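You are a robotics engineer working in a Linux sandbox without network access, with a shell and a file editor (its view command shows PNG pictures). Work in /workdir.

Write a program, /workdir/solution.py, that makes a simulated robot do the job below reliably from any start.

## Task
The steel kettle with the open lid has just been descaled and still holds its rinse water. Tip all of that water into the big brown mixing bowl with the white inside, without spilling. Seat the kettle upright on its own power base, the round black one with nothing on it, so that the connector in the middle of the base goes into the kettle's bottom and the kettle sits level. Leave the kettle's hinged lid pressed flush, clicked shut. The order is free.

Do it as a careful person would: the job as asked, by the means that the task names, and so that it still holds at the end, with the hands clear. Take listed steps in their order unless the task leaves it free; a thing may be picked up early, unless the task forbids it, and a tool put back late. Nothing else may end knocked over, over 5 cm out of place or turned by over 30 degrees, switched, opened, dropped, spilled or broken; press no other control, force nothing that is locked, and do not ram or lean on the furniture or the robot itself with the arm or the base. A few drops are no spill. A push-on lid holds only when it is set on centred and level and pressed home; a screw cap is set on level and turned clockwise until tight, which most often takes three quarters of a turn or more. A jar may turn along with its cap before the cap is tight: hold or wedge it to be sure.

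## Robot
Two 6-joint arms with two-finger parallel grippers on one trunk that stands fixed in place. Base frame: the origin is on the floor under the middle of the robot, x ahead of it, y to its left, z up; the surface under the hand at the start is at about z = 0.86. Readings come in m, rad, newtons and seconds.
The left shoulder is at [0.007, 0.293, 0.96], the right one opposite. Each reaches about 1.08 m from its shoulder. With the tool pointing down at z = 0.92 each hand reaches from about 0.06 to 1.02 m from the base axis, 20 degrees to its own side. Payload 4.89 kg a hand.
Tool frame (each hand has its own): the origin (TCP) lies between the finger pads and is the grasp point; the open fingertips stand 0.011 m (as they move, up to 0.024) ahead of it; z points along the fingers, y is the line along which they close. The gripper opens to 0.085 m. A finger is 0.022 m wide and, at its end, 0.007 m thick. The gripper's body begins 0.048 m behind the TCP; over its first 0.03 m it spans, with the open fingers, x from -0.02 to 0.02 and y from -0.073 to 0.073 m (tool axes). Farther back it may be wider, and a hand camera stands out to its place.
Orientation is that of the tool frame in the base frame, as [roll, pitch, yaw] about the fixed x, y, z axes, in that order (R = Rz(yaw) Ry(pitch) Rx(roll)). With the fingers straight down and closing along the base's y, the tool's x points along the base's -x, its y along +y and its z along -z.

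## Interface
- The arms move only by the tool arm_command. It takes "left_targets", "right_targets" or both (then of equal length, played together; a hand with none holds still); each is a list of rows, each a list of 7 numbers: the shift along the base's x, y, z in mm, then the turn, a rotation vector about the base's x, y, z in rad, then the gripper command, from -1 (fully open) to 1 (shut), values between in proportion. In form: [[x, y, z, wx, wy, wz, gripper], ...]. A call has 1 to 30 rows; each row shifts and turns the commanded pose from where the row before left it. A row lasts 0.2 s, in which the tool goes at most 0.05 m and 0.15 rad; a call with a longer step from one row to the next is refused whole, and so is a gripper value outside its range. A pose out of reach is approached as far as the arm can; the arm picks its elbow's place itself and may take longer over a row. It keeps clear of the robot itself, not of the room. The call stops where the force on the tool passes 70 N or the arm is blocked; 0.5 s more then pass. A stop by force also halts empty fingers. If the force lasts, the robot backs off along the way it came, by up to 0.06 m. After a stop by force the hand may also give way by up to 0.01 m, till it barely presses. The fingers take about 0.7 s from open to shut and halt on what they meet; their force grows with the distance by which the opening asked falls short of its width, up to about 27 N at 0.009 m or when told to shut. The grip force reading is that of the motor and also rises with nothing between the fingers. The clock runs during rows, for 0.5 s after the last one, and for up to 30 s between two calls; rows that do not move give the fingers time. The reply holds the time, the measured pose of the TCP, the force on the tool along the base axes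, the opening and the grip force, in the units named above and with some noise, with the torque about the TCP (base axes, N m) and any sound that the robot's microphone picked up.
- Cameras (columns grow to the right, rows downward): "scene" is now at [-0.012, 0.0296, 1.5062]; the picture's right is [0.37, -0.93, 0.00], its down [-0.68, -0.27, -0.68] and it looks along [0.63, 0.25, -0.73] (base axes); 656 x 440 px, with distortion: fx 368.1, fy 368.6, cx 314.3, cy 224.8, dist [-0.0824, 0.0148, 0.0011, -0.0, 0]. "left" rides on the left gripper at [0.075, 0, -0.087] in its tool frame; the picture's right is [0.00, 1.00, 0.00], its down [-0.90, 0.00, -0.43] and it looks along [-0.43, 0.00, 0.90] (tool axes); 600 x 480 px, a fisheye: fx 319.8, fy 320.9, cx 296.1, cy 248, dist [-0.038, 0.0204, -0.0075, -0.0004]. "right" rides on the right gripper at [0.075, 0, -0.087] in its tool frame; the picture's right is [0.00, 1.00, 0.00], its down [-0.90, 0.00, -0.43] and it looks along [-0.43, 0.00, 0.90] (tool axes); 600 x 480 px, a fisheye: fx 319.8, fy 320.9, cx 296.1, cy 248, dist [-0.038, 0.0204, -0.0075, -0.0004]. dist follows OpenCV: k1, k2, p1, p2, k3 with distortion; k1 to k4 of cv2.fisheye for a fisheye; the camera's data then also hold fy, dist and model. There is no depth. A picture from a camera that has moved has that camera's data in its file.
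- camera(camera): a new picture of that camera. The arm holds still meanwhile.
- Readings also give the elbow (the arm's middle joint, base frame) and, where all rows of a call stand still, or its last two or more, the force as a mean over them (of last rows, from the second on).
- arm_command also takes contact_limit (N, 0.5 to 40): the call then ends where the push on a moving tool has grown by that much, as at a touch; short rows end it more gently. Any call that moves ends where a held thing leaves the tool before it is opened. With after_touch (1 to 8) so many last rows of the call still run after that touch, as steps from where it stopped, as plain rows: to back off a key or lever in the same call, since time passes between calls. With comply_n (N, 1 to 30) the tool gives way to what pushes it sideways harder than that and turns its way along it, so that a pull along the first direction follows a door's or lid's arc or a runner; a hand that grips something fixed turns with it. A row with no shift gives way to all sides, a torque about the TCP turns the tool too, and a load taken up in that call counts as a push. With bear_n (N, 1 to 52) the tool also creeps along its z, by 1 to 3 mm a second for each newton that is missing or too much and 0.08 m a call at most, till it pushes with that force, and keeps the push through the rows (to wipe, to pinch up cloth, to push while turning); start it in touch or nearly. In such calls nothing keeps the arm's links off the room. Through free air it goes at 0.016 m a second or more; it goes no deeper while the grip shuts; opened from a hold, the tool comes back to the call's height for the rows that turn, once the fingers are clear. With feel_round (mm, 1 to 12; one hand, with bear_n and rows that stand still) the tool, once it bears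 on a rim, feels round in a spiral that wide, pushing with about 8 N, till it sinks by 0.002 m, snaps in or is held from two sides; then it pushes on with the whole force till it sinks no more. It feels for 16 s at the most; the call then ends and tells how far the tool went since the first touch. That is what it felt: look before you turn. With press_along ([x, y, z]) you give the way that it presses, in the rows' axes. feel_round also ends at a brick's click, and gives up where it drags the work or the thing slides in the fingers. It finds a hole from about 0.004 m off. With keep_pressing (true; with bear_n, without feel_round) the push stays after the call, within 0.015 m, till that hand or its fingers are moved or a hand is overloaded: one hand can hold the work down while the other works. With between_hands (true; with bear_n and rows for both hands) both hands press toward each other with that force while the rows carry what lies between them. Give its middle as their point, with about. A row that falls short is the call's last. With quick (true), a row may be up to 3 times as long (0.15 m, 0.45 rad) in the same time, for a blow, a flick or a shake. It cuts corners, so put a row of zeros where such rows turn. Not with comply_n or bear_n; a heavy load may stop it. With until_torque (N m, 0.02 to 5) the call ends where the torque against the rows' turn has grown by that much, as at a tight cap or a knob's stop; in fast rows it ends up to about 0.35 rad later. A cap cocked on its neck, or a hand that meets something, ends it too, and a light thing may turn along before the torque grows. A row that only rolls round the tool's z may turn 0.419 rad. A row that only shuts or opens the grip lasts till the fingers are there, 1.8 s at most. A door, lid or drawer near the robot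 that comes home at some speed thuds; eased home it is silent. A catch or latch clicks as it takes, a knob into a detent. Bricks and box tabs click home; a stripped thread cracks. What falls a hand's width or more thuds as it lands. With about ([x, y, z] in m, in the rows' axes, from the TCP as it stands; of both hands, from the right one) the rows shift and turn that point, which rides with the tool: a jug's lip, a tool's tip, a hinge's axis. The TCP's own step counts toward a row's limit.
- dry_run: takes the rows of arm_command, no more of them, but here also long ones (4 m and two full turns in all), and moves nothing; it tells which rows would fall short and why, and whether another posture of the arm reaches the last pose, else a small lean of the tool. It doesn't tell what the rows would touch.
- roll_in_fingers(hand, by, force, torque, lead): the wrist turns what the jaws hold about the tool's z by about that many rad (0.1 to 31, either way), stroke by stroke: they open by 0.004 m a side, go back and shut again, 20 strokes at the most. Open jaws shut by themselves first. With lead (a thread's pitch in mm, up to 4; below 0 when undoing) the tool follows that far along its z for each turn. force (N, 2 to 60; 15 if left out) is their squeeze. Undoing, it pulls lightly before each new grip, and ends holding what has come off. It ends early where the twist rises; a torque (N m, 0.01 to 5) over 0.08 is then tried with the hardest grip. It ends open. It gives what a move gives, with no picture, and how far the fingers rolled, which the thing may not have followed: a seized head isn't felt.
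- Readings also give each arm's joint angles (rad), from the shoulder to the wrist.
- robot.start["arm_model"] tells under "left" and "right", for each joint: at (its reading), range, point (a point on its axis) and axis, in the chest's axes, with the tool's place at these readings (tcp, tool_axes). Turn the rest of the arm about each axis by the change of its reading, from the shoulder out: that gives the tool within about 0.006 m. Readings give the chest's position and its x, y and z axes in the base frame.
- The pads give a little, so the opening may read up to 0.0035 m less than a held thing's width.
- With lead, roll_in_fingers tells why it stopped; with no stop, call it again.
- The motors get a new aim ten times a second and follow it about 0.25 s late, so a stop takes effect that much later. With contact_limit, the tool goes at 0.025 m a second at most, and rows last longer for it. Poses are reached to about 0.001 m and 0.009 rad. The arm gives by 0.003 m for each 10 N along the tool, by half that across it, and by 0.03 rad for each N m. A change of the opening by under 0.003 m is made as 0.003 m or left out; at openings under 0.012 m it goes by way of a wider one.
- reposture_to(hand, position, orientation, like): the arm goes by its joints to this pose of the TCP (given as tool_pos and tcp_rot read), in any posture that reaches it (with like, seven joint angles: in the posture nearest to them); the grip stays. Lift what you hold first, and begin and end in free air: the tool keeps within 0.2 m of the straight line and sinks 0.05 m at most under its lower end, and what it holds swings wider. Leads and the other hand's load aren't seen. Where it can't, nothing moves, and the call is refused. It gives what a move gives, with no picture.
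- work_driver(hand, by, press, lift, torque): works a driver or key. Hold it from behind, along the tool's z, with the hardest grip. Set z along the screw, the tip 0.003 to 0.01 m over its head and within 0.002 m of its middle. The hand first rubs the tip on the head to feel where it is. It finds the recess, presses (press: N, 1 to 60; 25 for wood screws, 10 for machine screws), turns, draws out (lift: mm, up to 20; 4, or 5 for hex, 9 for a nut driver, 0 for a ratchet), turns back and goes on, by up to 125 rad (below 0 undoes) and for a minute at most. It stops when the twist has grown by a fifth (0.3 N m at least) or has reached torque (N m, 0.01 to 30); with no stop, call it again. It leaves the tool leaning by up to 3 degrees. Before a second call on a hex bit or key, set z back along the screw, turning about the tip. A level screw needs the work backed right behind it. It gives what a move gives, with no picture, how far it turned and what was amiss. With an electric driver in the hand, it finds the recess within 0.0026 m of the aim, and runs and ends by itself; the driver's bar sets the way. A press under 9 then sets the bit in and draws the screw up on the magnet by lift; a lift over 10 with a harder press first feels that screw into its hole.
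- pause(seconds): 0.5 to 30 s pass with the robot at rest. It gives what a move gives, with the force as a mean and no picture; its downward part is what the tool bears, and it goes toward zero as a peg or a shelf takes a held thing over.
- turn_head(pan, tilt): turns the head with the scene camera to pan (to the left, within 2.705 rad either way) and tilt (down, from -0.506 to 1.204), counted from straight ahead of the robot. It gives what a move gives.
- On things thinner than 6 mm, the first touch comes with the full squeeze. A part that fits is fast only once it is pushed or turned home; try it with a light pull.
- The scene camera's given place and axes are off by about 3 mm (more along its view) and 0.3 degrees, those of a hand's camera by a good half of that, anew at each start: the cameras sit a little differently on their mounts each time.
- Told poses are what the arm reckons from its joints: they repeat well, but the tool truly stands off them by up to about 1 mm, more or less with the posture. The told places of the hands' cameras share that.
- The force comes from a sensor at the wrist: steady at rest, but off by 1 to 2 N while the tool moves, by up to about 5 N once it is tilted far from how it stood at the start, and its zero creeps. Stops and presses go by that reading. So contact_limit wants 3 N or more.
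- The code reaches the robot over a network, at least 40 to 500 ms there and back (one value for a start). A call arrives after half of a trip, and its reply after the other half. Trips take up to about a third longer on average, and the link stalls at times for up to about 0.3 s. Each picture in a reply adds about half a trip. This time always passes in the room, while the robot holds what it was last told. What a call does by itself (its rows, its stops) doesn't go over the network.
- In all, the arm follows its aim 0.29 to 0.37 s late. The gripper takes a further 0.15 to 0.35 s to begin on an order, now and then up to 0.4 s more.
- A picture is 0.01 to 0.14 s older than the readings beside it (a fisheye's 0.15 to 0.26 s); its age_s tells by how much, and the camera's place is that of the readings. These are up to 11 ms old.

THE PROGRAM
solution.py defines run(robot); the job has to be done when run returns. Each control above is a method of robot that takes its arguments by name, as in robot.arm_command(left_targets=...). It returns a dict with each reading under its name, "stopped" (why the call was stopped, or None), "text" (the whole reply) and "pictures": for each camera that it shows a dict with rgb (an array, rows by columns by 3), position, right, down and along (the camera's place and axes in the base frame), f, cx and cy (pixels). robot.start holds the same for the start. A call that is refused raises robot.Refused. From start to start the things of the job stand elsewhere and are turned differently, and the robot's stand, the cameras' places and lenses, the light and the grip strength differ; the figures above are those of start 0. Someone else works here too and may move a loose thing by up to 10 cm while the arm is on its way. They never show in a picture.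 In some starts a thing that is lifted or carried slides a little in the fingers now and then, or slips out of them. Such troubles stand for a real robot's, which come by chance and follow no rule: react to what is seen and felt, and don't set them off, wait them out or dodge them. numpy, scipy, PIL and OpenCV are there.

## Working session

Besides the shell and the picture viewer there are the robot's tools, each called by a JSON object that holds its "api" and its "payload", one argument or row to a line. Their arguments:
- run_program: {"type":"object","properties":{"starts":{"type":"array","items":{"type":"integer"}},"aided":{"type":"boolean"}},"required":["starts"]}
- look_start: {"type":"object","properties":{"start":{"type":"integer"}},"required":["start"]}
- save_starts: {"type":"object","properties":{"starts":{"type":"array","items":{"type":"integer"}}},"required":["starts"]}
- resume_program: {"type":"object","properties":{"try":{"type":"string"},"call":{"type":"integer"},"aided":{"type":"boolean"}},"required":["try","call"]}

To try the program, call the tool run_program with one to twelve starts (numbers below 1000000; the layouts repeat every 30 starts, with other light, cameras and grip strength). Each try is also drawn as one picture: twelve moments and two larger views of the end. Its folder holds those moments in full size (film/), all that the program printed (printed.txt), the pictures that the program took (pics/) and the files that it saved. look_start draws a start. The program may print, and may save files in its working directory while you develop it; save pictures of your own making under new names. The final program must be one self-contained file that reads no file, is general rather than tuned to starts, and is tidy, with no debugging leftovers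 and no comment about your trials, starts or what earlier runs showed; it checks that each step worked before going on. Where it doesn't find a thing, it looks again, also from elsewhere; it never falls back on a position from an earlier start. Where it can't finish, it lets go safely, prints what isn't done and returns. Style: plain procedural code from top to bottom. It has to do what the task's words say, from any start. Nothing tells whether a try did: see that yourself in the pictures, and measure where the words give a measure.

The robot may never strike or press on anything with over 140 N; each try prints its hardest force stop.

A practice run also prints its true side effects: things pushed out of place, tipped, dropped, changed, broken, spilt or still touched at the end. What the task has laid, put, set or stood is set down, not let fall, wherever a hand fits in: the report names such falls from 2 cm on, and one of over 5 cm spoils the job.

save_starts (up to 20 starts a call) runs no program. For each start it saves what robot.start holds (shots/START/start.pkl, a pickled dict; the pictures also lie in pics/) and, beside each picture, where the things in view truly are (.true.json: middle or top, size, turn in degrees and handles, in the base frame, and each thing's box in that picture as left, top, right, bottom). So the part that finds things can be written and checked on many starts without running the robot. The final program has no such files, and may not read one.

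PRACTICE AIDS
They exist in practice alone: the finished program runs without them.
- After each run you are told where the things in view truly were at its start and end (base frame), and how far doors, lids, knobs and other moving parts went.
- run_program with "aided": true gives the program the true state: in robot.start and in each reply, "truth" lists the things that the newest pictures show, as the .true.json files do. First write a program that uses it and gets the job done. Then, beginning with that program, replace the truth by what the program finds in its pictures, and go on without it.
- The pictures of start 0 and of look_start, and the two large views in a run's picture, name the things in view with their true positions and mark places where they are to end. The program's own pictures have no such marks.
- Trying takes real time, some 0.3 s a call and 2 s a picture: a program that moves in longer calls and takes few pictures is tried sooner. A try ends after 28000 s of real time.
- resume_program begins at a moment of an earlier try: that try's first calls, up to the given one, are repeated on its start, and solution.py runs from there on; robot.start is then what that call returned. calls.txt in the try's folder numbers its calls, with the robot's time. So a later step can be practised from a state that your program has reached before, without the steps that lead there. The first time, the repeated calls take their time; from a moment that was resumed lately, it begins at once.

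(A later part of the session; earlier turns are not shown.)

View /tmp/m0.png

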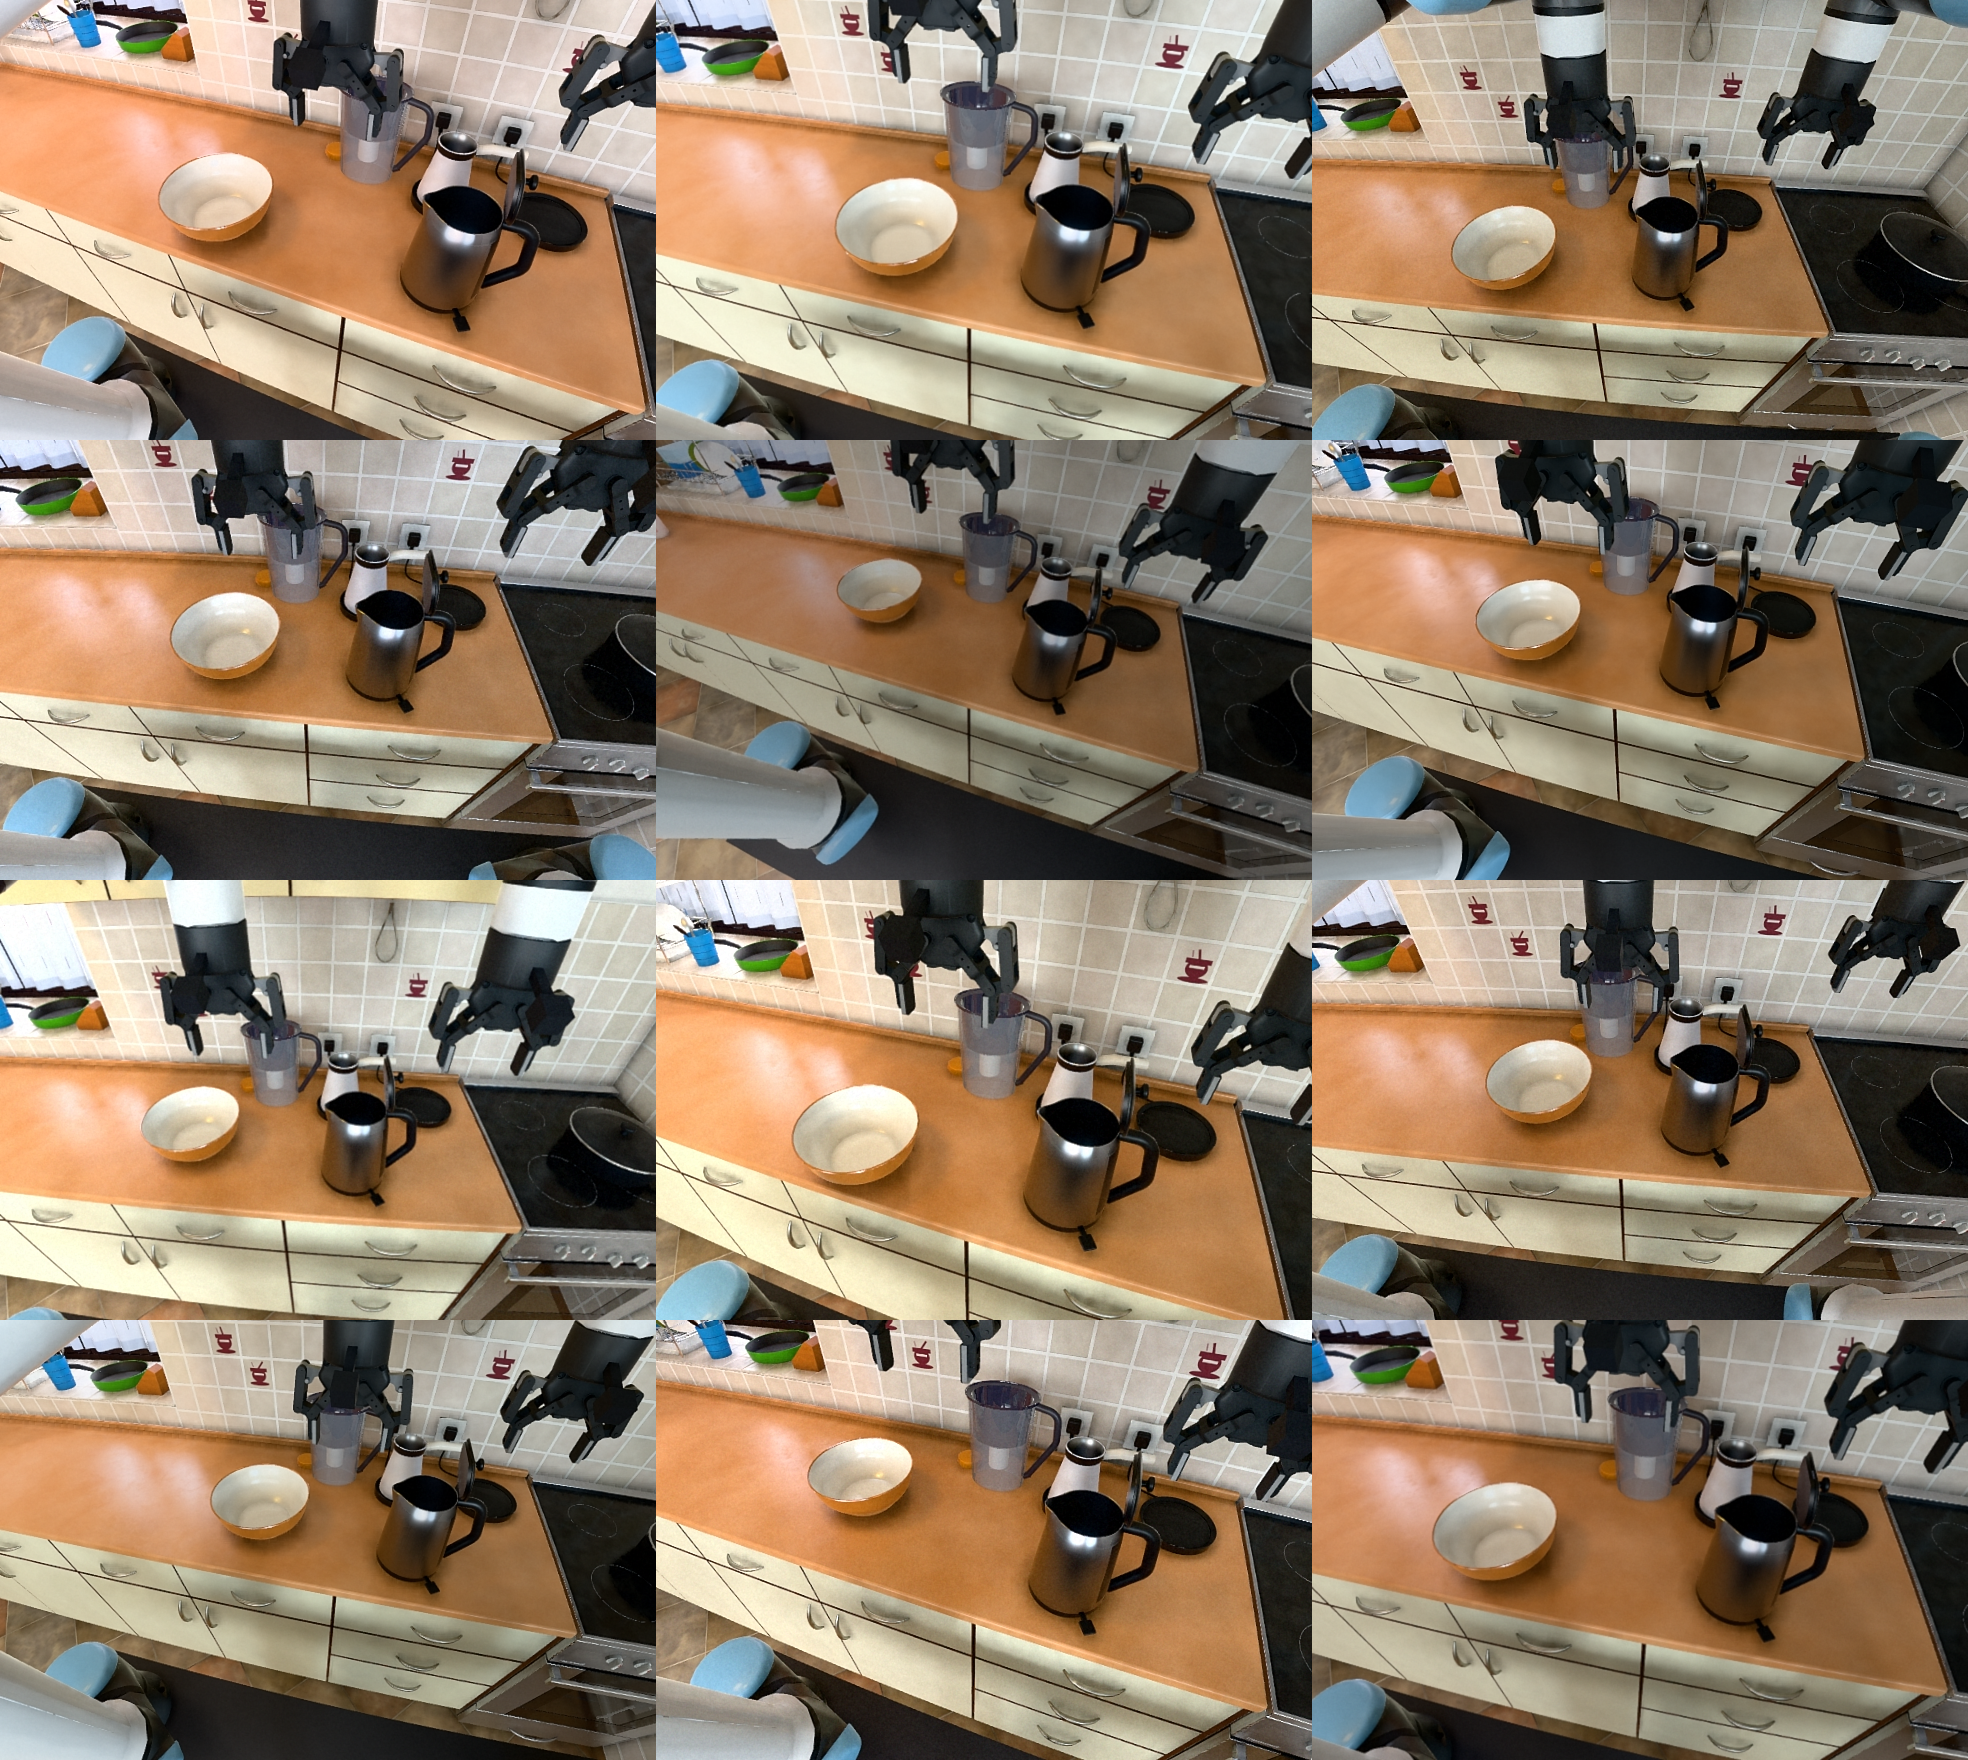

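View /tmp/m1.png

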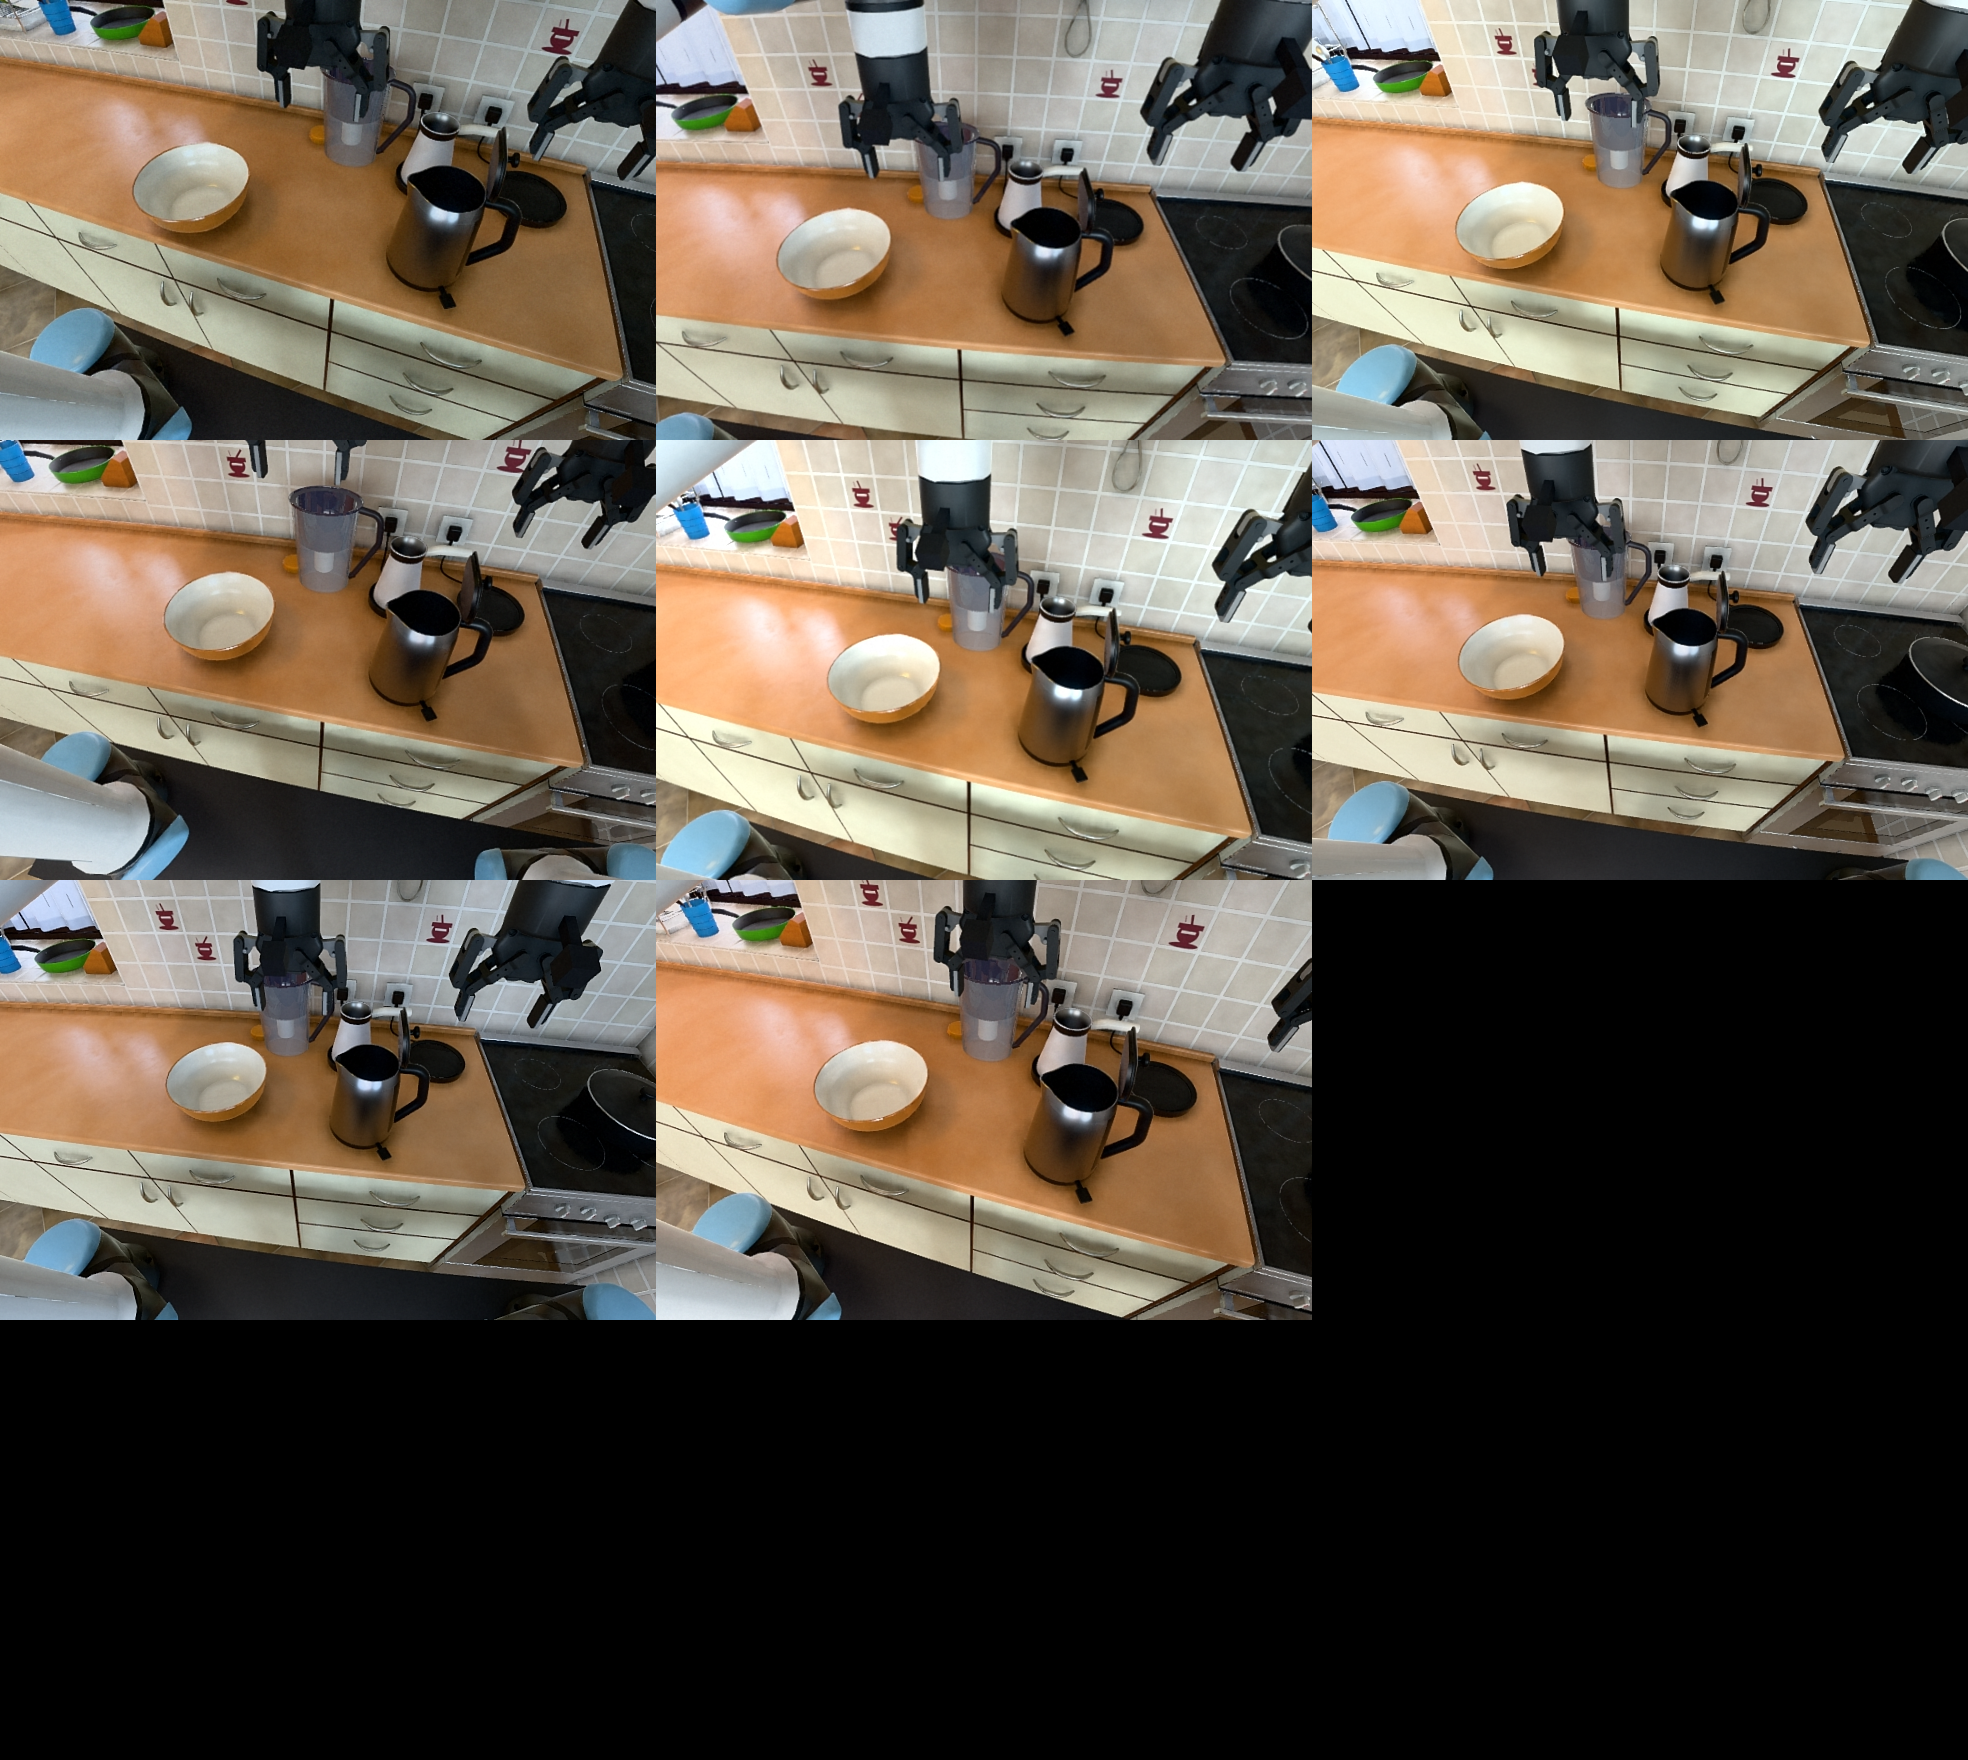

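```bash
mkdir -p /workdir/dev && cd /workdir/dev && cat > lib.py <<'E'
import numpy as np, cv2, pickle, time
from scipy.spatial.transform import Rotation as Rot

def rv(v): return Rot.from_rotvec(v).as_matrix()
def logr(R): return Rot.from_matrix(R).as_rotvec()
def unit(v): v=np.asarray(v,float); return v/np.linalg.norm(v)
def frame(z,x):
    z=unit(z); x=unit(np.asarray(x,float)-np.dot(x,z)*z); return np.column_stack([x,np.cross(z,x),z])
S={}
def init(robot):
    S['robot']=robot; S['r']=robot.start; S['grip']={'left':-1.0,'right':-1.0}; S['log']=[]; S['n']=0
def pose(h,r=None):
    r=r or S['r']
    return np.array(r[h+'_tool_pos'],float),Rot.from_euler('xyz',r[h+'_tcp_rot']).as_matrix()
def show(h,tag=''):
    r=S['r']
    print(f"{tag:12s} t={r['time']:.1f}",h,'p',r[h+'_tool_pos'],'rot',r[h+'_tcp_rot'],'F',r[h+'_contact_force'],'T',r[h+'_torque'],'open',r[h+'_opening'],r[h+'_finger_force'],'q',r[h+'_joint angles'],'STOP '+str(r['stopped']) if r['stopped'] else '')
    ex=[l for l in r['text'].split('\n') if not l.startswith(('time','left_','right_','chest','head'))]
    if ex: print('     extra:',ex)
def rows_for(p0,R0,p1,R1,g,step=0.04,turn=0.12,nmin=1):
    d=p1-p0; w=logr(R1@R0.T)
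    n=max(nmin,int(np.ceil(max(np.linalg.norm(d)/step,np.linalg.norm(w)/turn))))
    return [[*map(float,d/n*1000),*map(float,w/n),float(g)] for _ in range(n)]
def send(h,rows,**kw):
    for i in range(0,len(rows),30):
        S['r']=S['robot'].arm_command(**{h+'_targets':rows[i:i+30]},**kw)
        if S['r']['stopped']: break
    return S['r']
def move(h,p=None,R=None,g=None,step=0.04,turn=0.12,tag='',**kw):
    p0,R0=pose(h)
    if g is not None: S['grip'][h]=g
    p=p0 if p is None else np.asarray(p,float); R=R0 if R is None else R
    send(h,rows_for(p0,R0,p,R,S['grip'][h],step,turn),**kw); show(h,tag)
    return S['r']
def grip(h,g,n=6):
    S['grip'][h]=g
    send(h,[[0,0,0,0,0,0,g]]*n); show(h,'grip')
def snap(cam,tag=''):
    r=S['robot'].camera(camera=cam); p=r['pictures'][cam]
    S['n']+=1
    pickle.dump(dict(pic=p,r={k:v for k,v in r.items() if k!='pictures'},last={k:v for k,v in S['r'].items() if k!='pictures'}),open(f"snap{S['n']:02d}_{cam}_{tag}.pkl",'wb'))
    return p
E
cat > mk.sh <<'E'
#!/bin/bash
cat /workdir/dev/lib.py /workdir/dev/$1 > /workdir/solution.py
E
chmod +x mk.sh
cat > kin.py <<'E'
import numpy as np, pickle
from lib import *
M=pickle.load(open('/workdir/shots/0/start.pkl','rb'))['arm_model']
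CH=np.array([0,0,0.96])
def fk(h,q,full=False):
    m=M[h]; R=np.eye(3); t=np.zeros(3); pts=[]; axs=[]
    for i in range(7):
        a=np.array(m['axis'][i],float); p=np.array(m['point'][i],float)
        pts.append(R@p+t+CH); axs.append(R@a)
        if not a.any(): continue
        Q=rv(unit(a)*(q[i]-m['at'][i]))
        t=t+R@(p-Q@p); R=R@Q
    P=R@np.array(m['tcp'])+t+CH; T=R@np.array(m['tool_axes']).T
    return (P,T,np.array(pts),np.array(axs)) if full else (P,T)
def ik(h,p,R,q0,it=60):
    q=np.array(q0,float); idx=[0,1,3,4,5,6]
    for _ in range(it):
        P,T,pts,axs=fk(h,q,True)
        e=np.r_[p-P,logr(R@T.T)*0.3]
        if np.linalg.norm(e)<1e-5: break
        J=np.array([np.r_[np.cross(axs[i],P-pts[i]),axs[i]*0.3] for i in idx]).T
        dq=J.T@np.linalg.solve(J@J.T+1e-4*np.eye(6),e)
        q[idx]+=dq*min(1,0.3/np.abs(dq).max())
    rg=np.array(M[h]['range'])
    lim=bool(((q<rg[:,0]-1e-6)|(q>rg[:,1]+1e-6)).any())
    return q,np.linalg.norm(e),lim
def track(h,q,poses,verbose=True):
    out=[]
    for name,p,R in poses:
        p0,R0=fk(h,q); w=logr(R@R0.T); worst=0; L=False; smin=9
        n=max(2,int(max(np.linalg.norm(p-p0)/0.03,np.linalg.norm(w)/0.1)))
        for s in np.linspace(0,1,n+1)[1:]:
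            q,e,lim=ik(h,p0+s*(p-p0),rv(w*s)@R0,q); worst=max(worst,e); L|=lim; smin=min(smin,abs(np.sin(q[5])))
        P,T,pts,axs=fk(h,q,True)
        if verbose: print(f'{name:10s} q',q.round(2),f'err {worst:.4f} lim {L} sin5 {smin:.2f}','elbow',pts[3].round(2),'w1',pts[4].round(2),'w2',pts[5].round(2),'w3',pts[6].round(2))
        out.append((q,worst,L,smin))
    return q,out
if __name__=='__main__':
    np.set_printoptions(suppress=True,linewidth=200)
    q0=M['right']['at']
    for pitch in (0,30,60):
        a=np.radians(pitch)
        z=np.array([0,np.cos(a),-np.sin(a)]); x=np.array([0,np.sin(a),np.cos(a)])
        for sg in (1,-1):
            print('A pitch',pitch,'cam',sg)
            R=frame(z,sg*x); H=np.array([0.49,-0.176,1.0]); lip=np.array([0.49,0.03,1.08])
            P=[('pre',H-0.12*z+[0,0,0.1],R),('grasp',H,R)]
            L=np.array([0.5,0.42,1.03])
            for t in (0,60,90,115):
                Q=rv([-np.radians(t),0,0]); P.append((f'tilt{t}',L+Q@(H-lip)+[0,0,0.1*(t==0)],Q@R))
            track('right',q0,P)
E
python3 kin.py
```

```text
A pitch 0 cam 1
pre        q [-0.57  0.18  0.    1.86  0.47  0.57  0.  ] err 0.0000 lim False sin5 0.54 elbow [ 0.13 -0.46  1.38] w1 [ 0.42 -0.64  1.2 ] w2 [ 0.49 -0.54  1.2 ] w3 [ 0.49 -0.44  1.1 ]
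grasp      q [-0.31  0.29  0.    2.03  0.75  0.31  0.  ] err 0.0000 lim False sin5 0.31 elbow [ 0.18 -0.45  1.37] w1 [ 0.45 -0.54  1.1 ] w2 [ 0.49 -0.42  1.1 ] w3 [ 0.49 -0.32  1.  ]
tilt0      q [ 0.5   0.55  0.    1.48  0.46 -0.5   0.  ] err 0.0000 lim False sin5 0.03 elbow [ 0.25 -0.31  1.32] w1 [ 0.56 -0.14  1.15] w2 [ 0.5  -0.03  1.15] w3 [0.5  0.07 1.05]
tilt60     q [ 0.69  1.14  0.   -0.21 -1.82 -1.17 -0.79] err 0.0811 lim True sin5 0.49 elbow [ 0.35 -0.17  1.14] w1 [0.59 0.03 1.37] w2 [0.51 0.13 1.37] w3 [0.44 0.13 1.25]
tilt90     q [ 0.88  1.16  0.   -0.21 -2.09 -1.54 -0.69] err 0.2658 lim True sin5 0.95 elbow [ 0.3  -0.12  1.13] w1 [0.51 0.13 1.36] w2 [0.41 0.21 1.36] w3 [0.35 0.14 1.25]
tilt115    q [ 1.    1.26  0.   -0.21 -2.36 -1.79 -0.55] err 0.4053 lim True sin5 0.98 elbow [ 0.27 -0.08  1.09] w1 [0.46 0.21 1.29] w2 [0.35 0.28 1.29] w3 [0.3  0.16 1.22]
A pitch 0 cam -1
pre        q [-0.57  0.18  0.    1.86  0.47  0.57 -3.14] err 0.0000 lim True sin5 0.44 elbow [ 0.13 -0.46  1.38] w1 [ 0.42 -0.64  1.2 ] w2 [ 0.49 -0.54  1.2 ] w3 [ 0.49 -0.44  1.1 ]
grasp      q [-0.31  0.29  0.    2.03  0.75  0.31 -3.14] err 0.0000 lim True sin5 0.31 elbow [ 0.18 -0.45  1.37] w1 [ 0.45 -0.54  1.1 ] w2 [ 0.49 -0.42  1.1 ] w3 [ 0.49 -0.32  1.  ]
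tilt0      q [ 0.5   0.55  0.    1.48  0.46 -0.5  -3.14] err 0.0000 lim True sin5 0.03 elbow [ 0.25 -0.31  1.32] w1 [ 0.56 -0.14  1.15] w2 [ 0.5  -0.03  1.15] w3 [0.5  0.07 1.05]
tilt60     q [ 0.69  1.14  0.   -0.21 -1.82 -1.17 -3.93] err 0.0810 lim True sin5 0.49 elbow [ 0.35 -0.17  1.14] w1 [0.59 0.03 1.37] w2 [0.51 0.13 1.37] w3 [0.44 0.13 1.25]
tilt90     q [ 0.88  1.16  0.   -0.21 -2.09 -1.54 -3.83] err 0.2657 lim True sin5 0.95 elbow [ 0.3  -0.12  1.13] w1 [0.51 0.13 1.36] w2 [0.41 0.21 1.36] w3 [0.35 0.14 1.25]
tilt115    q [ 1.    1.26  0.   -0.21 -2.36 -1.79 -3.69] err 0.4053 lim True sin5 0.98 elbow [ 0.27 -0.08  1.09] w1 [0.46 0.21 1.29] w2 [0.35 0.28 1.29] w3 [0.3  0.16 1.22]
A pitch 30 cam 1
pre        q [-0.47 -0.13  0.    1.8   1.    0.69  0.77] err 0.0000 lim False sin5 0.64 elbow [ 0.02 -0.39  1.38] w1 [ 0.36 -0.57  1.34] w2 [ 0.42 -0.45  1.34] w3 [ 0.49 -0.4   1.23]
grasp      q [-0.24 -0.01  0.    2.19  1.8   0.57  1.12] err 0.0000 lim False sin5 0.54 elbow [ 0.06 -0.41  1.38] w1 [ 0.37 -0.49  1.16] w2 [ 0.4  -0.36  1.16] w3 [ 0.49 -0.3   1.07]
tilt0      q [0.55 0.5  0.   1.69 2.93 0.74 2.45] err 0.0000 lim False sin5 0.50 elbow [ 0.23 -0.31  1.33] w1 [ 0.5  -0.14  1.1 ] w2 [ 0.44 -0.03  1.1 ] w3 [0.5  0.09 1.12]
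tilt60     q [ 0.82  1.04  0.   -0.1   0.95  1.57  2.39] err 0.0060 lim True sin5 0.73 elbow [ 0.3  -0.15  1.18] w1 [0.52 0.08 1.41] w2 [0.43 0.17 1.41] w3 [0.5  0.24 1.31]
tilt90     q [ 0.97  1.07  0.   -0.1   0.61  1.86  2.58] err 0.2004 lim True sin5 0.96 elbow [ 0.27 -0.11  1.16] w1 [0.45 0.16 1.39] w2 [0.34 0.23 1.39] w3 [0.4  0.26 1.26]
tilt115    q [ 1.06  1.15  0.   -0.1   0.3   2.02  2.77] err 0.3493 lim True sin5 0.90 elbow [ 0.25 -0.08  1.13] w1 [0.41 0.22 1.32] w2 [0.3  0.28 1.32] w3 [0.35 0.27 1.19]
A pitch 30 cam -1
pre        q [-0.47 -0.13  0.    1.8   1.    0.69 -2.37] err 0.0000 lim False sin5 0.64 elbow [ 0.02 -0.39  1.38] w1 [ 0.36 -0.57  1.34] w2 [ 0.42 -0.45  1.34] w3 [ 0.49 -0.4   1.23]
grasp      q [-0.24 -0.01  0.    2.19  1.8   0.57 -2.02] err 0.0000 lim False sin5 0.54 elbow [ 0.06 -0.41  1.38] w1 [ 0.37 -0.49  1.16] w2 [ 0.4  -0.36  1.16] w3 [ 0.49 -0.3   1.07]
tilt0      q [ 0.55  0.5   0.    1.69  2.93  0.74 -0.69] err 0.0000 lim False sin5 0.50 elbow [ 0.23 -0.31  1.33] w1 [ 0.5  -0.14  1.1 ] w2 [ 0.44 -0.03  1.1 ] w3 [0.5  0.09 1.12]
tilt60     q [ 0.82  1.04  0.   -0.1   0.95  1.57 -0.75] err 0.0058 lim True sin5 0.73 elbow [ 0.3  -0.15  1.18] w1 [0.52 0.08 1.41] w2 [0.43 0.17 1.41] w3 [0.5  0.24 1.31]
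tilt90     q [ 0.97  1.07  0.   -0.1   0.61  1.86 -0.56] err 0.2003 lim True sin5 0.96 elbow [ 0.27 -0.11  1.17] w1 [0.45 0.16 1.39] w2 [0.35 0.23 1.39] w3 [0.4  0.26 1.26]
tilt115    q [ 1.05  1.15  0.   -0.1   0.3   2.02 -0.37] err 0.3492 lim True sin5 0.90 elbow [ 0.25 -0.08  1.13] w1 [0.41 0.22 1.32] w2 [0.3  0.28 1.32] w3 [0.35 0.27 1.19]
A pitch 60 cam 1
pre        q [-0.17 -0.18  0.    1.63  1.36  1.06  1.38] err 0.0000 lim False sin5 0.87 elbow [-0.01 -0.4   1.38] w1 [ 0.37 -0.47  1.42] w2 [ 0.39 -0.34  1.42] w3 [ 0.49 -0.31  1.33]
grasp      q [-0.03 -0.06  0.    2.09  2.01  1.05  1.54] err 0.0000 lim False sin5 0.87 elbow [ 0.04 -0.41  1.38] w1 [ 0.39 -0.42  1.21] w2 [ 0.39 -0.29  1.21] w3 [ 0.49 -0.25  1.12]
tilt0      q [0.66 0.47 0.   1.39 2.2  1.17 2.3 ] err 0.0000 lim False sin5 0.87 elbow [ 0.21 -0.3   1.34] w1 [ 0.5  -0.07  1.23] w2 [0.43 0.04 1.23] w3 [0.5  0.14 1.17]
tilt60     q [0.91 0.91 0.   0.26 0.82 1.89 2.53] err 0.0947 lim False sin5 0.95 elbow [ 0.26 -0.15  1.22] w1 [0.48 0.14 1.37] w2 [0.38 0.21 1.37] w3 [0.45 0.24 1.25]
tilt90     q [1.02 0.97 0.   0.26 0.43 2.11 2.76] err 0.2666 lim False sin5 0.86 elbow [ 0.24 -0.12  1.2 ] w1 [0.43 0.2  1.33] w2 [0.32 0.26 1.33] w3 [0.37 0.24 1.2 ]
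tilt115    q [1.08 1.08 0.   0.26 0.   2.19 3.03] err 0.3982 lim False sin5 0.82 elbow [ 0.23 -0.09  1.16] w1 [0.41 0.25 1.25] w2 [0.3  0.31 1.25] w3 [0.32 0.23 1.13]
A pitch 60 cam -1
pre        q [-0.17 -0.18  0.    1.63  1.36  1.06 -1.76] err 0.0000 lim False sin5 0.87 elbow [-0.01 -0.4   1.38] w1 [ 0.37 -0.47  1.42] w2 [ 0.39 -0.34  1.42] w3 [ 0.49 -0.31  1.33]
grasp      q [-0.03 -0.06  0.    2.09  2.01  1.05 -1.6 ] err 0.0000 lim False sin5 0.87 elbow [ 0.04 -0.41  1.38] w1 [ 0.39 -0.42  1.21] w2 [ 0.39 -0.29  1.21] w3 [ 0.49 -0.25  1.12]
tilt0      q [ 0.66  0.47  0.    1.39  2.2   1.17 -0.84] err 0.0000 lim False sin5 0.87 elbow [ 0.21 -0.3   1.34] w1 [ 0.5  -0.07  1.23] w2 [0.43 0.04 1.23] w3 [0.5  0.14 1.17]
tilt60     q [ 0.91  0.91  0.    0.26  0.83  1.89 -0.62] err 0.0943 lim False sin5 0.95 elbow [ 0.26 -0.15  1.22] w1 [0.48 0.14 1.37] w2 [0.38 0.21 1.37] w3 [0.45 0.24 1.25]
tilt90     q [ 1.02  0.97  0.    0.26  0.43  2.11 -0.38] err 0.2658 lim False sin5 0.86 elbow [ 0.24 -0.12  1.2 ] w1 [0.43 0.2  1.33] w2 [0.32 0.26 1.33] w3 [0.37 0.24 1.2 ]
tilt115    q [ 1.08  1.08  0.    0.26  0.01  2.19 -0.12] err 0.3975 lim False sin5 0.81 elbow [ 0.23 -0.09  1.16] w1 [0.41 0.25 1.25] w2 [0.3  0.31 1.25] w3 [0.32 0.23 1.13]
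```

```bash
cd /workdir/dev && cat > e1.py <<'E'
def run(robot):
    init(robot)
    print([a for a in dir(robot) if not a.startswith('_')])
    r=robot.turn_head(pan=-0.1,tilt=0.3); print(r['text'], list(r['pictures'])); S['r']=r
    snap('scene','up')
    S['r']=robot.turn_head(pan=-0.25,tilt=0.75); snap('scene','k')
    h='right'
    a=np.radians(30)
    move(h,[0.40,-0.38,1.25],tag='side')
    snap(h,'a')
    R=frame([0,np.cos(a),-np.sin(a)],[0,0,1])
    move(h,[0.49,-0.40,1.12],R,tag='A'); print(list(S['r']['pictures'])); snap(h,'A1')
    move(h,[0.49,-0.28,1.02],R,tag='A'); snap(h,'A2')
    move(h,[0.49,-0.36,1.12],R,tag='A')
    R=frame([0.5,0.3,-0.7],[0,0,1])
    move(h,[0.66,-0.33,1.02],R,tag='base'); snap(h,'base1')
    move(h,[0.73,-0.29,0.95],R,tag='base'); snap(h,'base2')
    move(h,[0.55,-0.40,1.15],R,tag='back')
    a=np.radians(20)
    R=frame([np.cos(a),0,-np.sin(a)],[0,0,1])
    move(h,[0.40,-0.36,1.12],R,tag='B')
    move(h,[0.39,-0.18,1.0],R,tag='B'); snap(h,'B1')
    move(h,[0.36,-0.08,0.99],R,tag='B'); snap(h,'B2')
    move(h,[0.38,-0.25,1.1],R,tag='B')
    h='left'
    move(h,[0.45,0.10,1.25],frame([0,-0.4,-1],[-1,0,0]),tag='top'); snap(h,'top1')
    move(h,[0.49,0.02,1.17],frame([0,-0.1,-1],[-1,0,0]),tag='top'); snap(h,'top2')
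    snap('scene','end')
E
./mk.sh e1.py
```

```text
(no output)
```

{"api": "run_program", "payload": {
  "starts": [0],
  "aided": true
}}

```text
start 0: the program ran to its end; ended at 31 s after 27 calls; force stops 0; side effects: none; picture: runs/002_start0/film.png
truly, at the start (base frame, m): electric kettle middle [0.49, -0.083, 0.97], turned -90.0 degrees; mixing bowl middle [0.483, 0.468, 0.91], turned -66.0 degrees; kettle base top [0.76, -0.275, 0.877], turned -90.0 degrees; kettle lid middle [0.491, -0.104, 1.138], turned to 81.8 degrees (shut 0.0, open 82.0); kettle switch middle [0.392, -0.107, 0.882], turned to 0.0 degrees (shut 0.0, open 14.0)
truly, at the end (base frame, m): electric kettle middle [0.49, -0.083, 0.97], turned -90.0 degrees; mixing bowl middle [0.483, 0.468, 0.91], turned -66.0 degrees; kettle base top [0.76, -0.275, 0.877], turned -90.0 degrees; kettle lid middle [0.491, -0.104, 1.138], turned to 81.8 degrees (shut 0.0, open 82.0); kettle switch middle [0.392, -0.107, 0.882], turned to 0.0 degrees (shut 0.0, open 14.0); coffee pot switch middle [0.658, -0.062, 0.898], turned to -0.0 degrees (shut 0.0, open 14.0); electric coffee pot middle [0.75, -0.062, 0.961], turned -78.0 degrees; filter funnel middle [0.78, 0.195, 1.014], turned -90.0 degrees; filter jug middle [0.78, 0.161, 0.983], turned -90.0 degrees; kettle base middle [0.76, -0.275, 0.871], turned -102.0 degrees; coffee pot base middle [0.74, -0.015, 0.871], turned -78.0 degrees; top stack drawer middle [0.553, -0.164, 0.707], slid to 0.0 (shut 0.0, open 0.351); front left hob knob middle [0.338, -0.568, 0.79], turned to 0.0 degrees (shut 0.0, open 160.0)
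truly, parts that move: kettle lid turns from 0 (shut) to 82 (open) degrees: 81.8 at the start, 81.8 to 81.8 on the way, 81.8 at the end; kettle switch turns from 0 (shut) to 14 (open) degrees: 0 at the start, 0 to 0 on the way, 0 at the end; front left hob knob turns from 0 (shut) to 160 (open) degrees: 0 at the start, 0 to 0 on the way, 0 at the end; back left hob knob turns from 0 (shut) to 160 (open) degrees: 0 at the start, 0 to 0 on the way, 0 at the end; coffee pot switch turns from 0 (shut) to 14 (open) degrees: -0 at the start, -0 to -0 on the way, -0 at the end; top stack drawer slides from 0 (shut) to 351 (open) mm: 0 at the start, 0 to 0 on the way, 0 at the end
 the tool's z of: [0.349, -5.585]"]
back         t=21.1 right p [0.5498, -0.4005, 1.1506] rot [3.138, -0.695, 0.541] F [-0.3, 0.5, 1.0] T [-0.15, 0.06, -0.03] open 0.0851 0.2 q [-0.546, -0.347, 0.0, 2.072, 2.096, 0.97, 2.173] 
     extra: ["right joints allow a turn about the tool's z of: [0.873, -5.236]"]
B            t=23.0 right p [0.4534, -0.3743, 1.1311] rot [3.07, -1.033, 0.253] F [-0.6, 0.8, 1.7] T [-0.14, 0.12, -0.06] open 0.0851 0.1 q [-0.733, -0.871, 0.0, 2.573, 2.508, 0.829, 2.524] 
     extra: ["right hand out of reach, approached as far as the arm can: row 5 (row 5: the arm would meet the robot's body; short by 0.011 m and 0.052 rad)", "right joints allow a turn about the tool's z of: [0.524, -5.585]"]
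B            t=24.6 right p [0.4251, -0.2886, 1.0736] rot [3.098, -1.115, 0.145] F [-1.1, 0.5, 1.7] T [-0.11, 0.11, -0.01] open 0.0851 0.1 q [-0.168, -0.607, 0.0, 2.768, 3.262, 1.335, 3.002] 
     extra: ["right hand out of reach, approached as far as the arm can: row 4 (row 4: the arm would meet the robot's body; short by 0.032 m and 0.035 rad)", "right joints allow a turn about the tool's z of: [0.0, -5.934]"]
B            t=25.9 right p [0.4251, -0.2886, 1.0735] rot [3.098, -1.114, 0.145] F [-0.9, 0.2, 2.0] T [-0.09, 0.16, 0.03] open 0.0851 0.0 q [-0.168, -0.609, 0.0, 2.768, 3.26, 1.333, 3.002] 
     extra: ["right hand out of reach, approached as far as the arm can: row 1 (row 1: the arm would meet the robot's body; short by 0.039 m and 0.017 rad)", "right joints allow a turn about the tool's z of: [0.0, -5.934]"]
B            t=27.2 right p [0.4251, -0.2886, 1.0735] rot [3.098, -1.114, 0.145] F [-0.7, 0.4, 2.2] T [-0.11, 0.19, 0.01] open 0.0851 0.1 q [-0.168, -0.609, 0.0, 2.768, 3.26, 1.333, 3.002] 
     extra: ["right hand out of reach, approached as far as the arm can: row 1 (row 1: the arm would meet the robot's body; short by 0.032 m and 0.07 rad)", "right joints allow a turn about the tool's z of: [0.0, -5.934]"]
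top          t=28.9 left p [0.4504, 0.1003, 1.2498] rot [-2.766, -0.002, 3.14] F [-1.5, 0.8, 1.2] T [-0.08, -0.16, 0.09] open 0.0851 0.1 q [0.234, -0.115, 0.0, 1.47, 1.443, 1.206, 0.25] 
     extra: ["left joints allow a turn about the tool's z of: [3.316, -2.793]"]
top          t=30.6 left p [0.4893, 0.0194, 1.1704] rot [-3.033, 0.0, -3.141] F [-0.1, 0.2, 0.9] T [-0.05, 0.0, 0.03] open 0.0851 0.1 q [0.478, 0.148, 0.0, 1.358, 1.555, 1.475, 0.482] 
     extra: ["left joints allow a turn about the tool's z of: [3.491, -2.443]"]
```

```bash
cd /workdir && ls -R runs/002_start0 | head -70; head -c 5000 runs/002_start0/printed.txt; cat runs/002_start0/calls.txt | cut -c1-200 | head -30
```

```text
runs/002_start0:
calls.txt
film
film.png
pics
printed.txt
snap01_scene_up.pkl
snap02_scene_k.pkl
snap03_right_a.pkl
snap04_right_A1.pkl
snap05_right_A2.pkl
snap06_right_base1.pkl
snap07_right_base2.pkl
snap08_right_B1.pkl
snap09_right_B2.pkl
snap10_left_top1.pkl
snap11_left_top2.pkl
snap12_scene_end.pkl
solution.py

runs/002_start0/film:
00_0s.png
01_2s.png
02_2s.png
03_3s.png
04_10s.png
05_17s.png
06_17s.png
07_23s.png
08_29s.png
09_31s.png
10_31s.png
11_31s.png

runs/002_start0/pics:
000_left.json
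000_left.png
000_right.json
000_right.png
000_scene.json
000_scene.png
002_scene.json
002_scene.png
004_scene.json
004_scene.png
006_right.json
006_right.png
009_right.json
009_right.png
011_right.json
011_right.png
015_right.json
015_right.png
017_right.json
017_right.png
022_right.json
022_right.png
024_right.json
024_right.png
028_left.json
028_left.png
030_left.json
030_left.png
031_scene.json
031_scene.png
['Refused', 'start']
time: 1.5
left_tool_pos: [0.3578, 0.1502, 1.2687]
left_tcp_rot: [-3.14, 0.0, 3.141]
left_contact_force: [-0.3, -0.1, 0.0]
left_torque: [0.02, -0.06, 0.01]
left_opening: 0.0851
left_finger_force: 0.0
left_joint angles: [0.394, -0.213, 0.0, 1.431, 1.22, 1.569, 0.396]
left_elbow: [-0.0248, 0.4479, 1.3749]
right_tool_pos: [0.3606, -0.1439, 1.3102]
right_tcp_rot: [3.141, 0.001, 3.142]
right_contact_force: [-0.2, 0.0, 0.0]
right_torque: [0.0, -0.03, 0.0]
right_opening: 0.0851
right_finger_force: 0.0
right_joint angles: [0.408, -0.159, 0.0, 1.274, 1.117, 1.571, 0.41]
right_elbow: [-0.004, -0.44, 1.3799]
chest position: [0.0, -0.0, 0.96]
chest axes: [[1.0, 0.0, 0.0], [0.0, 1.0, 0.0], [0.0, 0.0, 1.0]]
head pan, tilt: [-0.099, 0.298] []
side         t=5.7 right p [0.399, -0.3801, 1.2502] rot [3.14, 0.001, 3.142] F [0.0, 0.2, 0.4] T [-0.03, 0.0, -0.01] open 0.0851 0.2 q [-0.288, -0.372, 0.0, 1.588, 1.216, 1.567, -0.286] 
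     extra: ["right joints allow a turn about the tool's z of: [3.316, -2.618]"]
A            t=10.0 right p [0.4907, -0.3989, 1.1206] rot [3.14, -1.051, 1.571] F [-0.4, 1.5, 1.1] T [-0.37, 0.0, -0.09] open 0.0851 0.0 q [-0.703, -0.005, 0.0, 1.754, 0.904, 0.845, 0.532] 
     extra: ["right joints allow a turn about the tool's z of: [2.443, -3.491]"]
[]
A            t=11.9 right p [0.49, -0.2803, 1.0199] rot [-3.136, -1.043, 1.571] F [-0.4, 1.5, 0.1] T [-0.23, -0.04, -0.09] open 0.0851 0.2 q [-0.471, -0.024, 0.0, 2.077, 1.384, 0.695, 0.775] 
     extra: ["right joints allow a turn about the tool's z of: [2.269, -3.84]"]
A            t=13.8 right p [0.4901, -0.3597, 1.1195] rot [-3.135, -1.045, 1.557] F [0.2, 1.7, 0.2] T [-0.29, 0.04, -0.02] open 0.0851 0.0 q [-0.634, -0.051, 0.0, 1.806, 0.963, 0.796, 0.607] 
     extra: ["right joints allow a turn about the tool's z of: [2.443, -3.665]"]
base         t=16.7 right p [0.6603, -0.3303, 1.0199] rot [-3.141, -0.7, 0.545] F [-0.4, 0.1, 1.8] T [-0.17, 0.1, -0.01] open 0.0851 0.1 q [-0.272, 0.098, 0.0, 2.093, 2.716, 1.082, 2.459] 
     extra: ["right joints allow a turn about the tool's z of: [0.524, -5.411]"]
base         t=18.4 right p [0.7297, -0.2893, 0.9494] rot [-3.138, -0.693, 0.541] F [-0.5, 0.8, 1.8] T [-0.23, 0.07, -0.06] open 0.0851 0.1 q [-0.157, 0.379, 0.0, 1.962, 2.904, 1.145, 2.566] 
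     extra: ["right joints allow a turn about the tool's z of: [0.349, -5.585]"]
back         t=21.1 right p [0.5498, -0.4005, 1.1506] rot [3.138, -0.695, 0.541] F [-0.3, 0.5, 1.0] T [-0.15, 0.06, -0.03] open 0.0851 0.2 q [-0.546, -0.347, 0.0, 2.072, 2.096, 0.97, 2.173] 
     extra: ["right joints allow a turn about the tool's z of: [0.873, -5.236]"]
B            t=23.0 right p [0.4534, -0.3743, 1.1311] rot [3.07, -1.033, 0.253] F [-0.6, 0.8, 1.7] T [-0.14, 0.12, -0.06] open 0.0851 0.1 q [-0.733, -0.871, 0.0, 2.573, 2.508, 0.829, 2.524] 
     extra: ["right hand out of reach, approached as far as the arm can: row 5 (row 5: the arm would meet the robot's body; short by 0.011 m and 0.052 rad)", "right joints allow a turn about the tool's z of: [0.524, -5.585]"]
B            t=24.6 right p [0.4251, -0.2886, 1.0736] rot [3.098, -1.115, 0.145] F [-1.1, 0.5, 1.7] T [-0.11, 0.11, -0.01] open 0.0851 0.1 q [-0.168, -0.607, 0.0, 2.768, 3.262, 1.335, 3.002] 
     extra: ["right hand out of reach, approached as far as the arm can: row 4 (row 4: the arm would meet the robot's body; short by 0.032 m and 0.035 rad)", "right joints allow a turn about the tool's z of: [0.0, -5.934]"]
B            t=25.9 right p [0.4251, -0.2886, 1.0735] rot [3.098, -1.114, 0.145] F [-0.9, 0.2, 2.0] T [-0.09, 0.16, 0.03] open 0.0851 0.0 q [-0.168, -0.609, 0.0, 2.768, 3.26, 1.333, 3.002] 
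     extra: ["right hand out of reach, approached as far as the arm can: row 1 (row 1: the arm would meet the robot's body; short by 0.039 m and 0.017 rad)", "right joints allow a turn about the tool's z of: [0.0, -5.934]"]
B            t=27.2 right p [0.4251, -0.2886, 1.0735] rot [3.098, -1.114, 0.145] F [-0.7, 0.4, 2.2] T [-0.11, 0.19, 0.01] open 0.0851 0.1 q [-0.168, -0.609, 0.0, 2.768, 3.26, 1.333, 3.002] 
     extra: ["right hand out of reach, approached as far as the arm can: row 1 (row 1: the arm would meet the robot's body; short by 0.032 m and 0.07 rad)", "right joints allow a turn about the tool's z of: [0.0, -5.934]"]
top          t=28.9 left p [0.4504, 0.1003, 1.2498] rot [-2.766, -0.002, 3.14] F [-1.5, 0.8, 1.2] T [-0.08, -0.16, 0.09] open 0.0851 0.1 q [0.234, -0.115, 0.0, 1.47, 1.443, 1.206, 0.25] 
     extra: ["left joints allow a turn about the tool's z of: [3.316, -2.793]"]
top          t=30.6 left p [0.4893, 0.0194, 1.1704] rot [-3.033, 0.0, -3.141] F [-0.1, 0.2, 0.9] T [-0.05, 0.0, 0.03] open 0.0851 0.1 q [0.478, 0.148, 0.0, 1.358, 1.555, 1.475, 0.482] 
     extra: ["left joints allow a turn about the tool's z of: [3.491, -2.443]"]
1 1.5 s turn_head
2 1.6 s camera
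3 3.2 s turn_head
4 3.4 s camera
5 5.7 s arm_command
6 5.9 s camera
7 10.0 s arm_command
8 10.2 s camera
9 11.9 s arm_command
10 12.1 s camera
11 13.8 s arm_command
12 16.7 s arm_command
13 16.9 s camera
14 18.4 s arm_command
15 18.6 s camera
16 21.1 s arm_command
17 23.0 s arm_command
18 24.6 s arm_command
19 24.8 s camera
20 25.9 s arm_command
21 26.1 s camera
22 27.2 s arm_command
23 28.9 s arm_command
24 29.0 s camera
25 30.6 s arm_command
26 30.8 s camera
27 31.0 s camera
```

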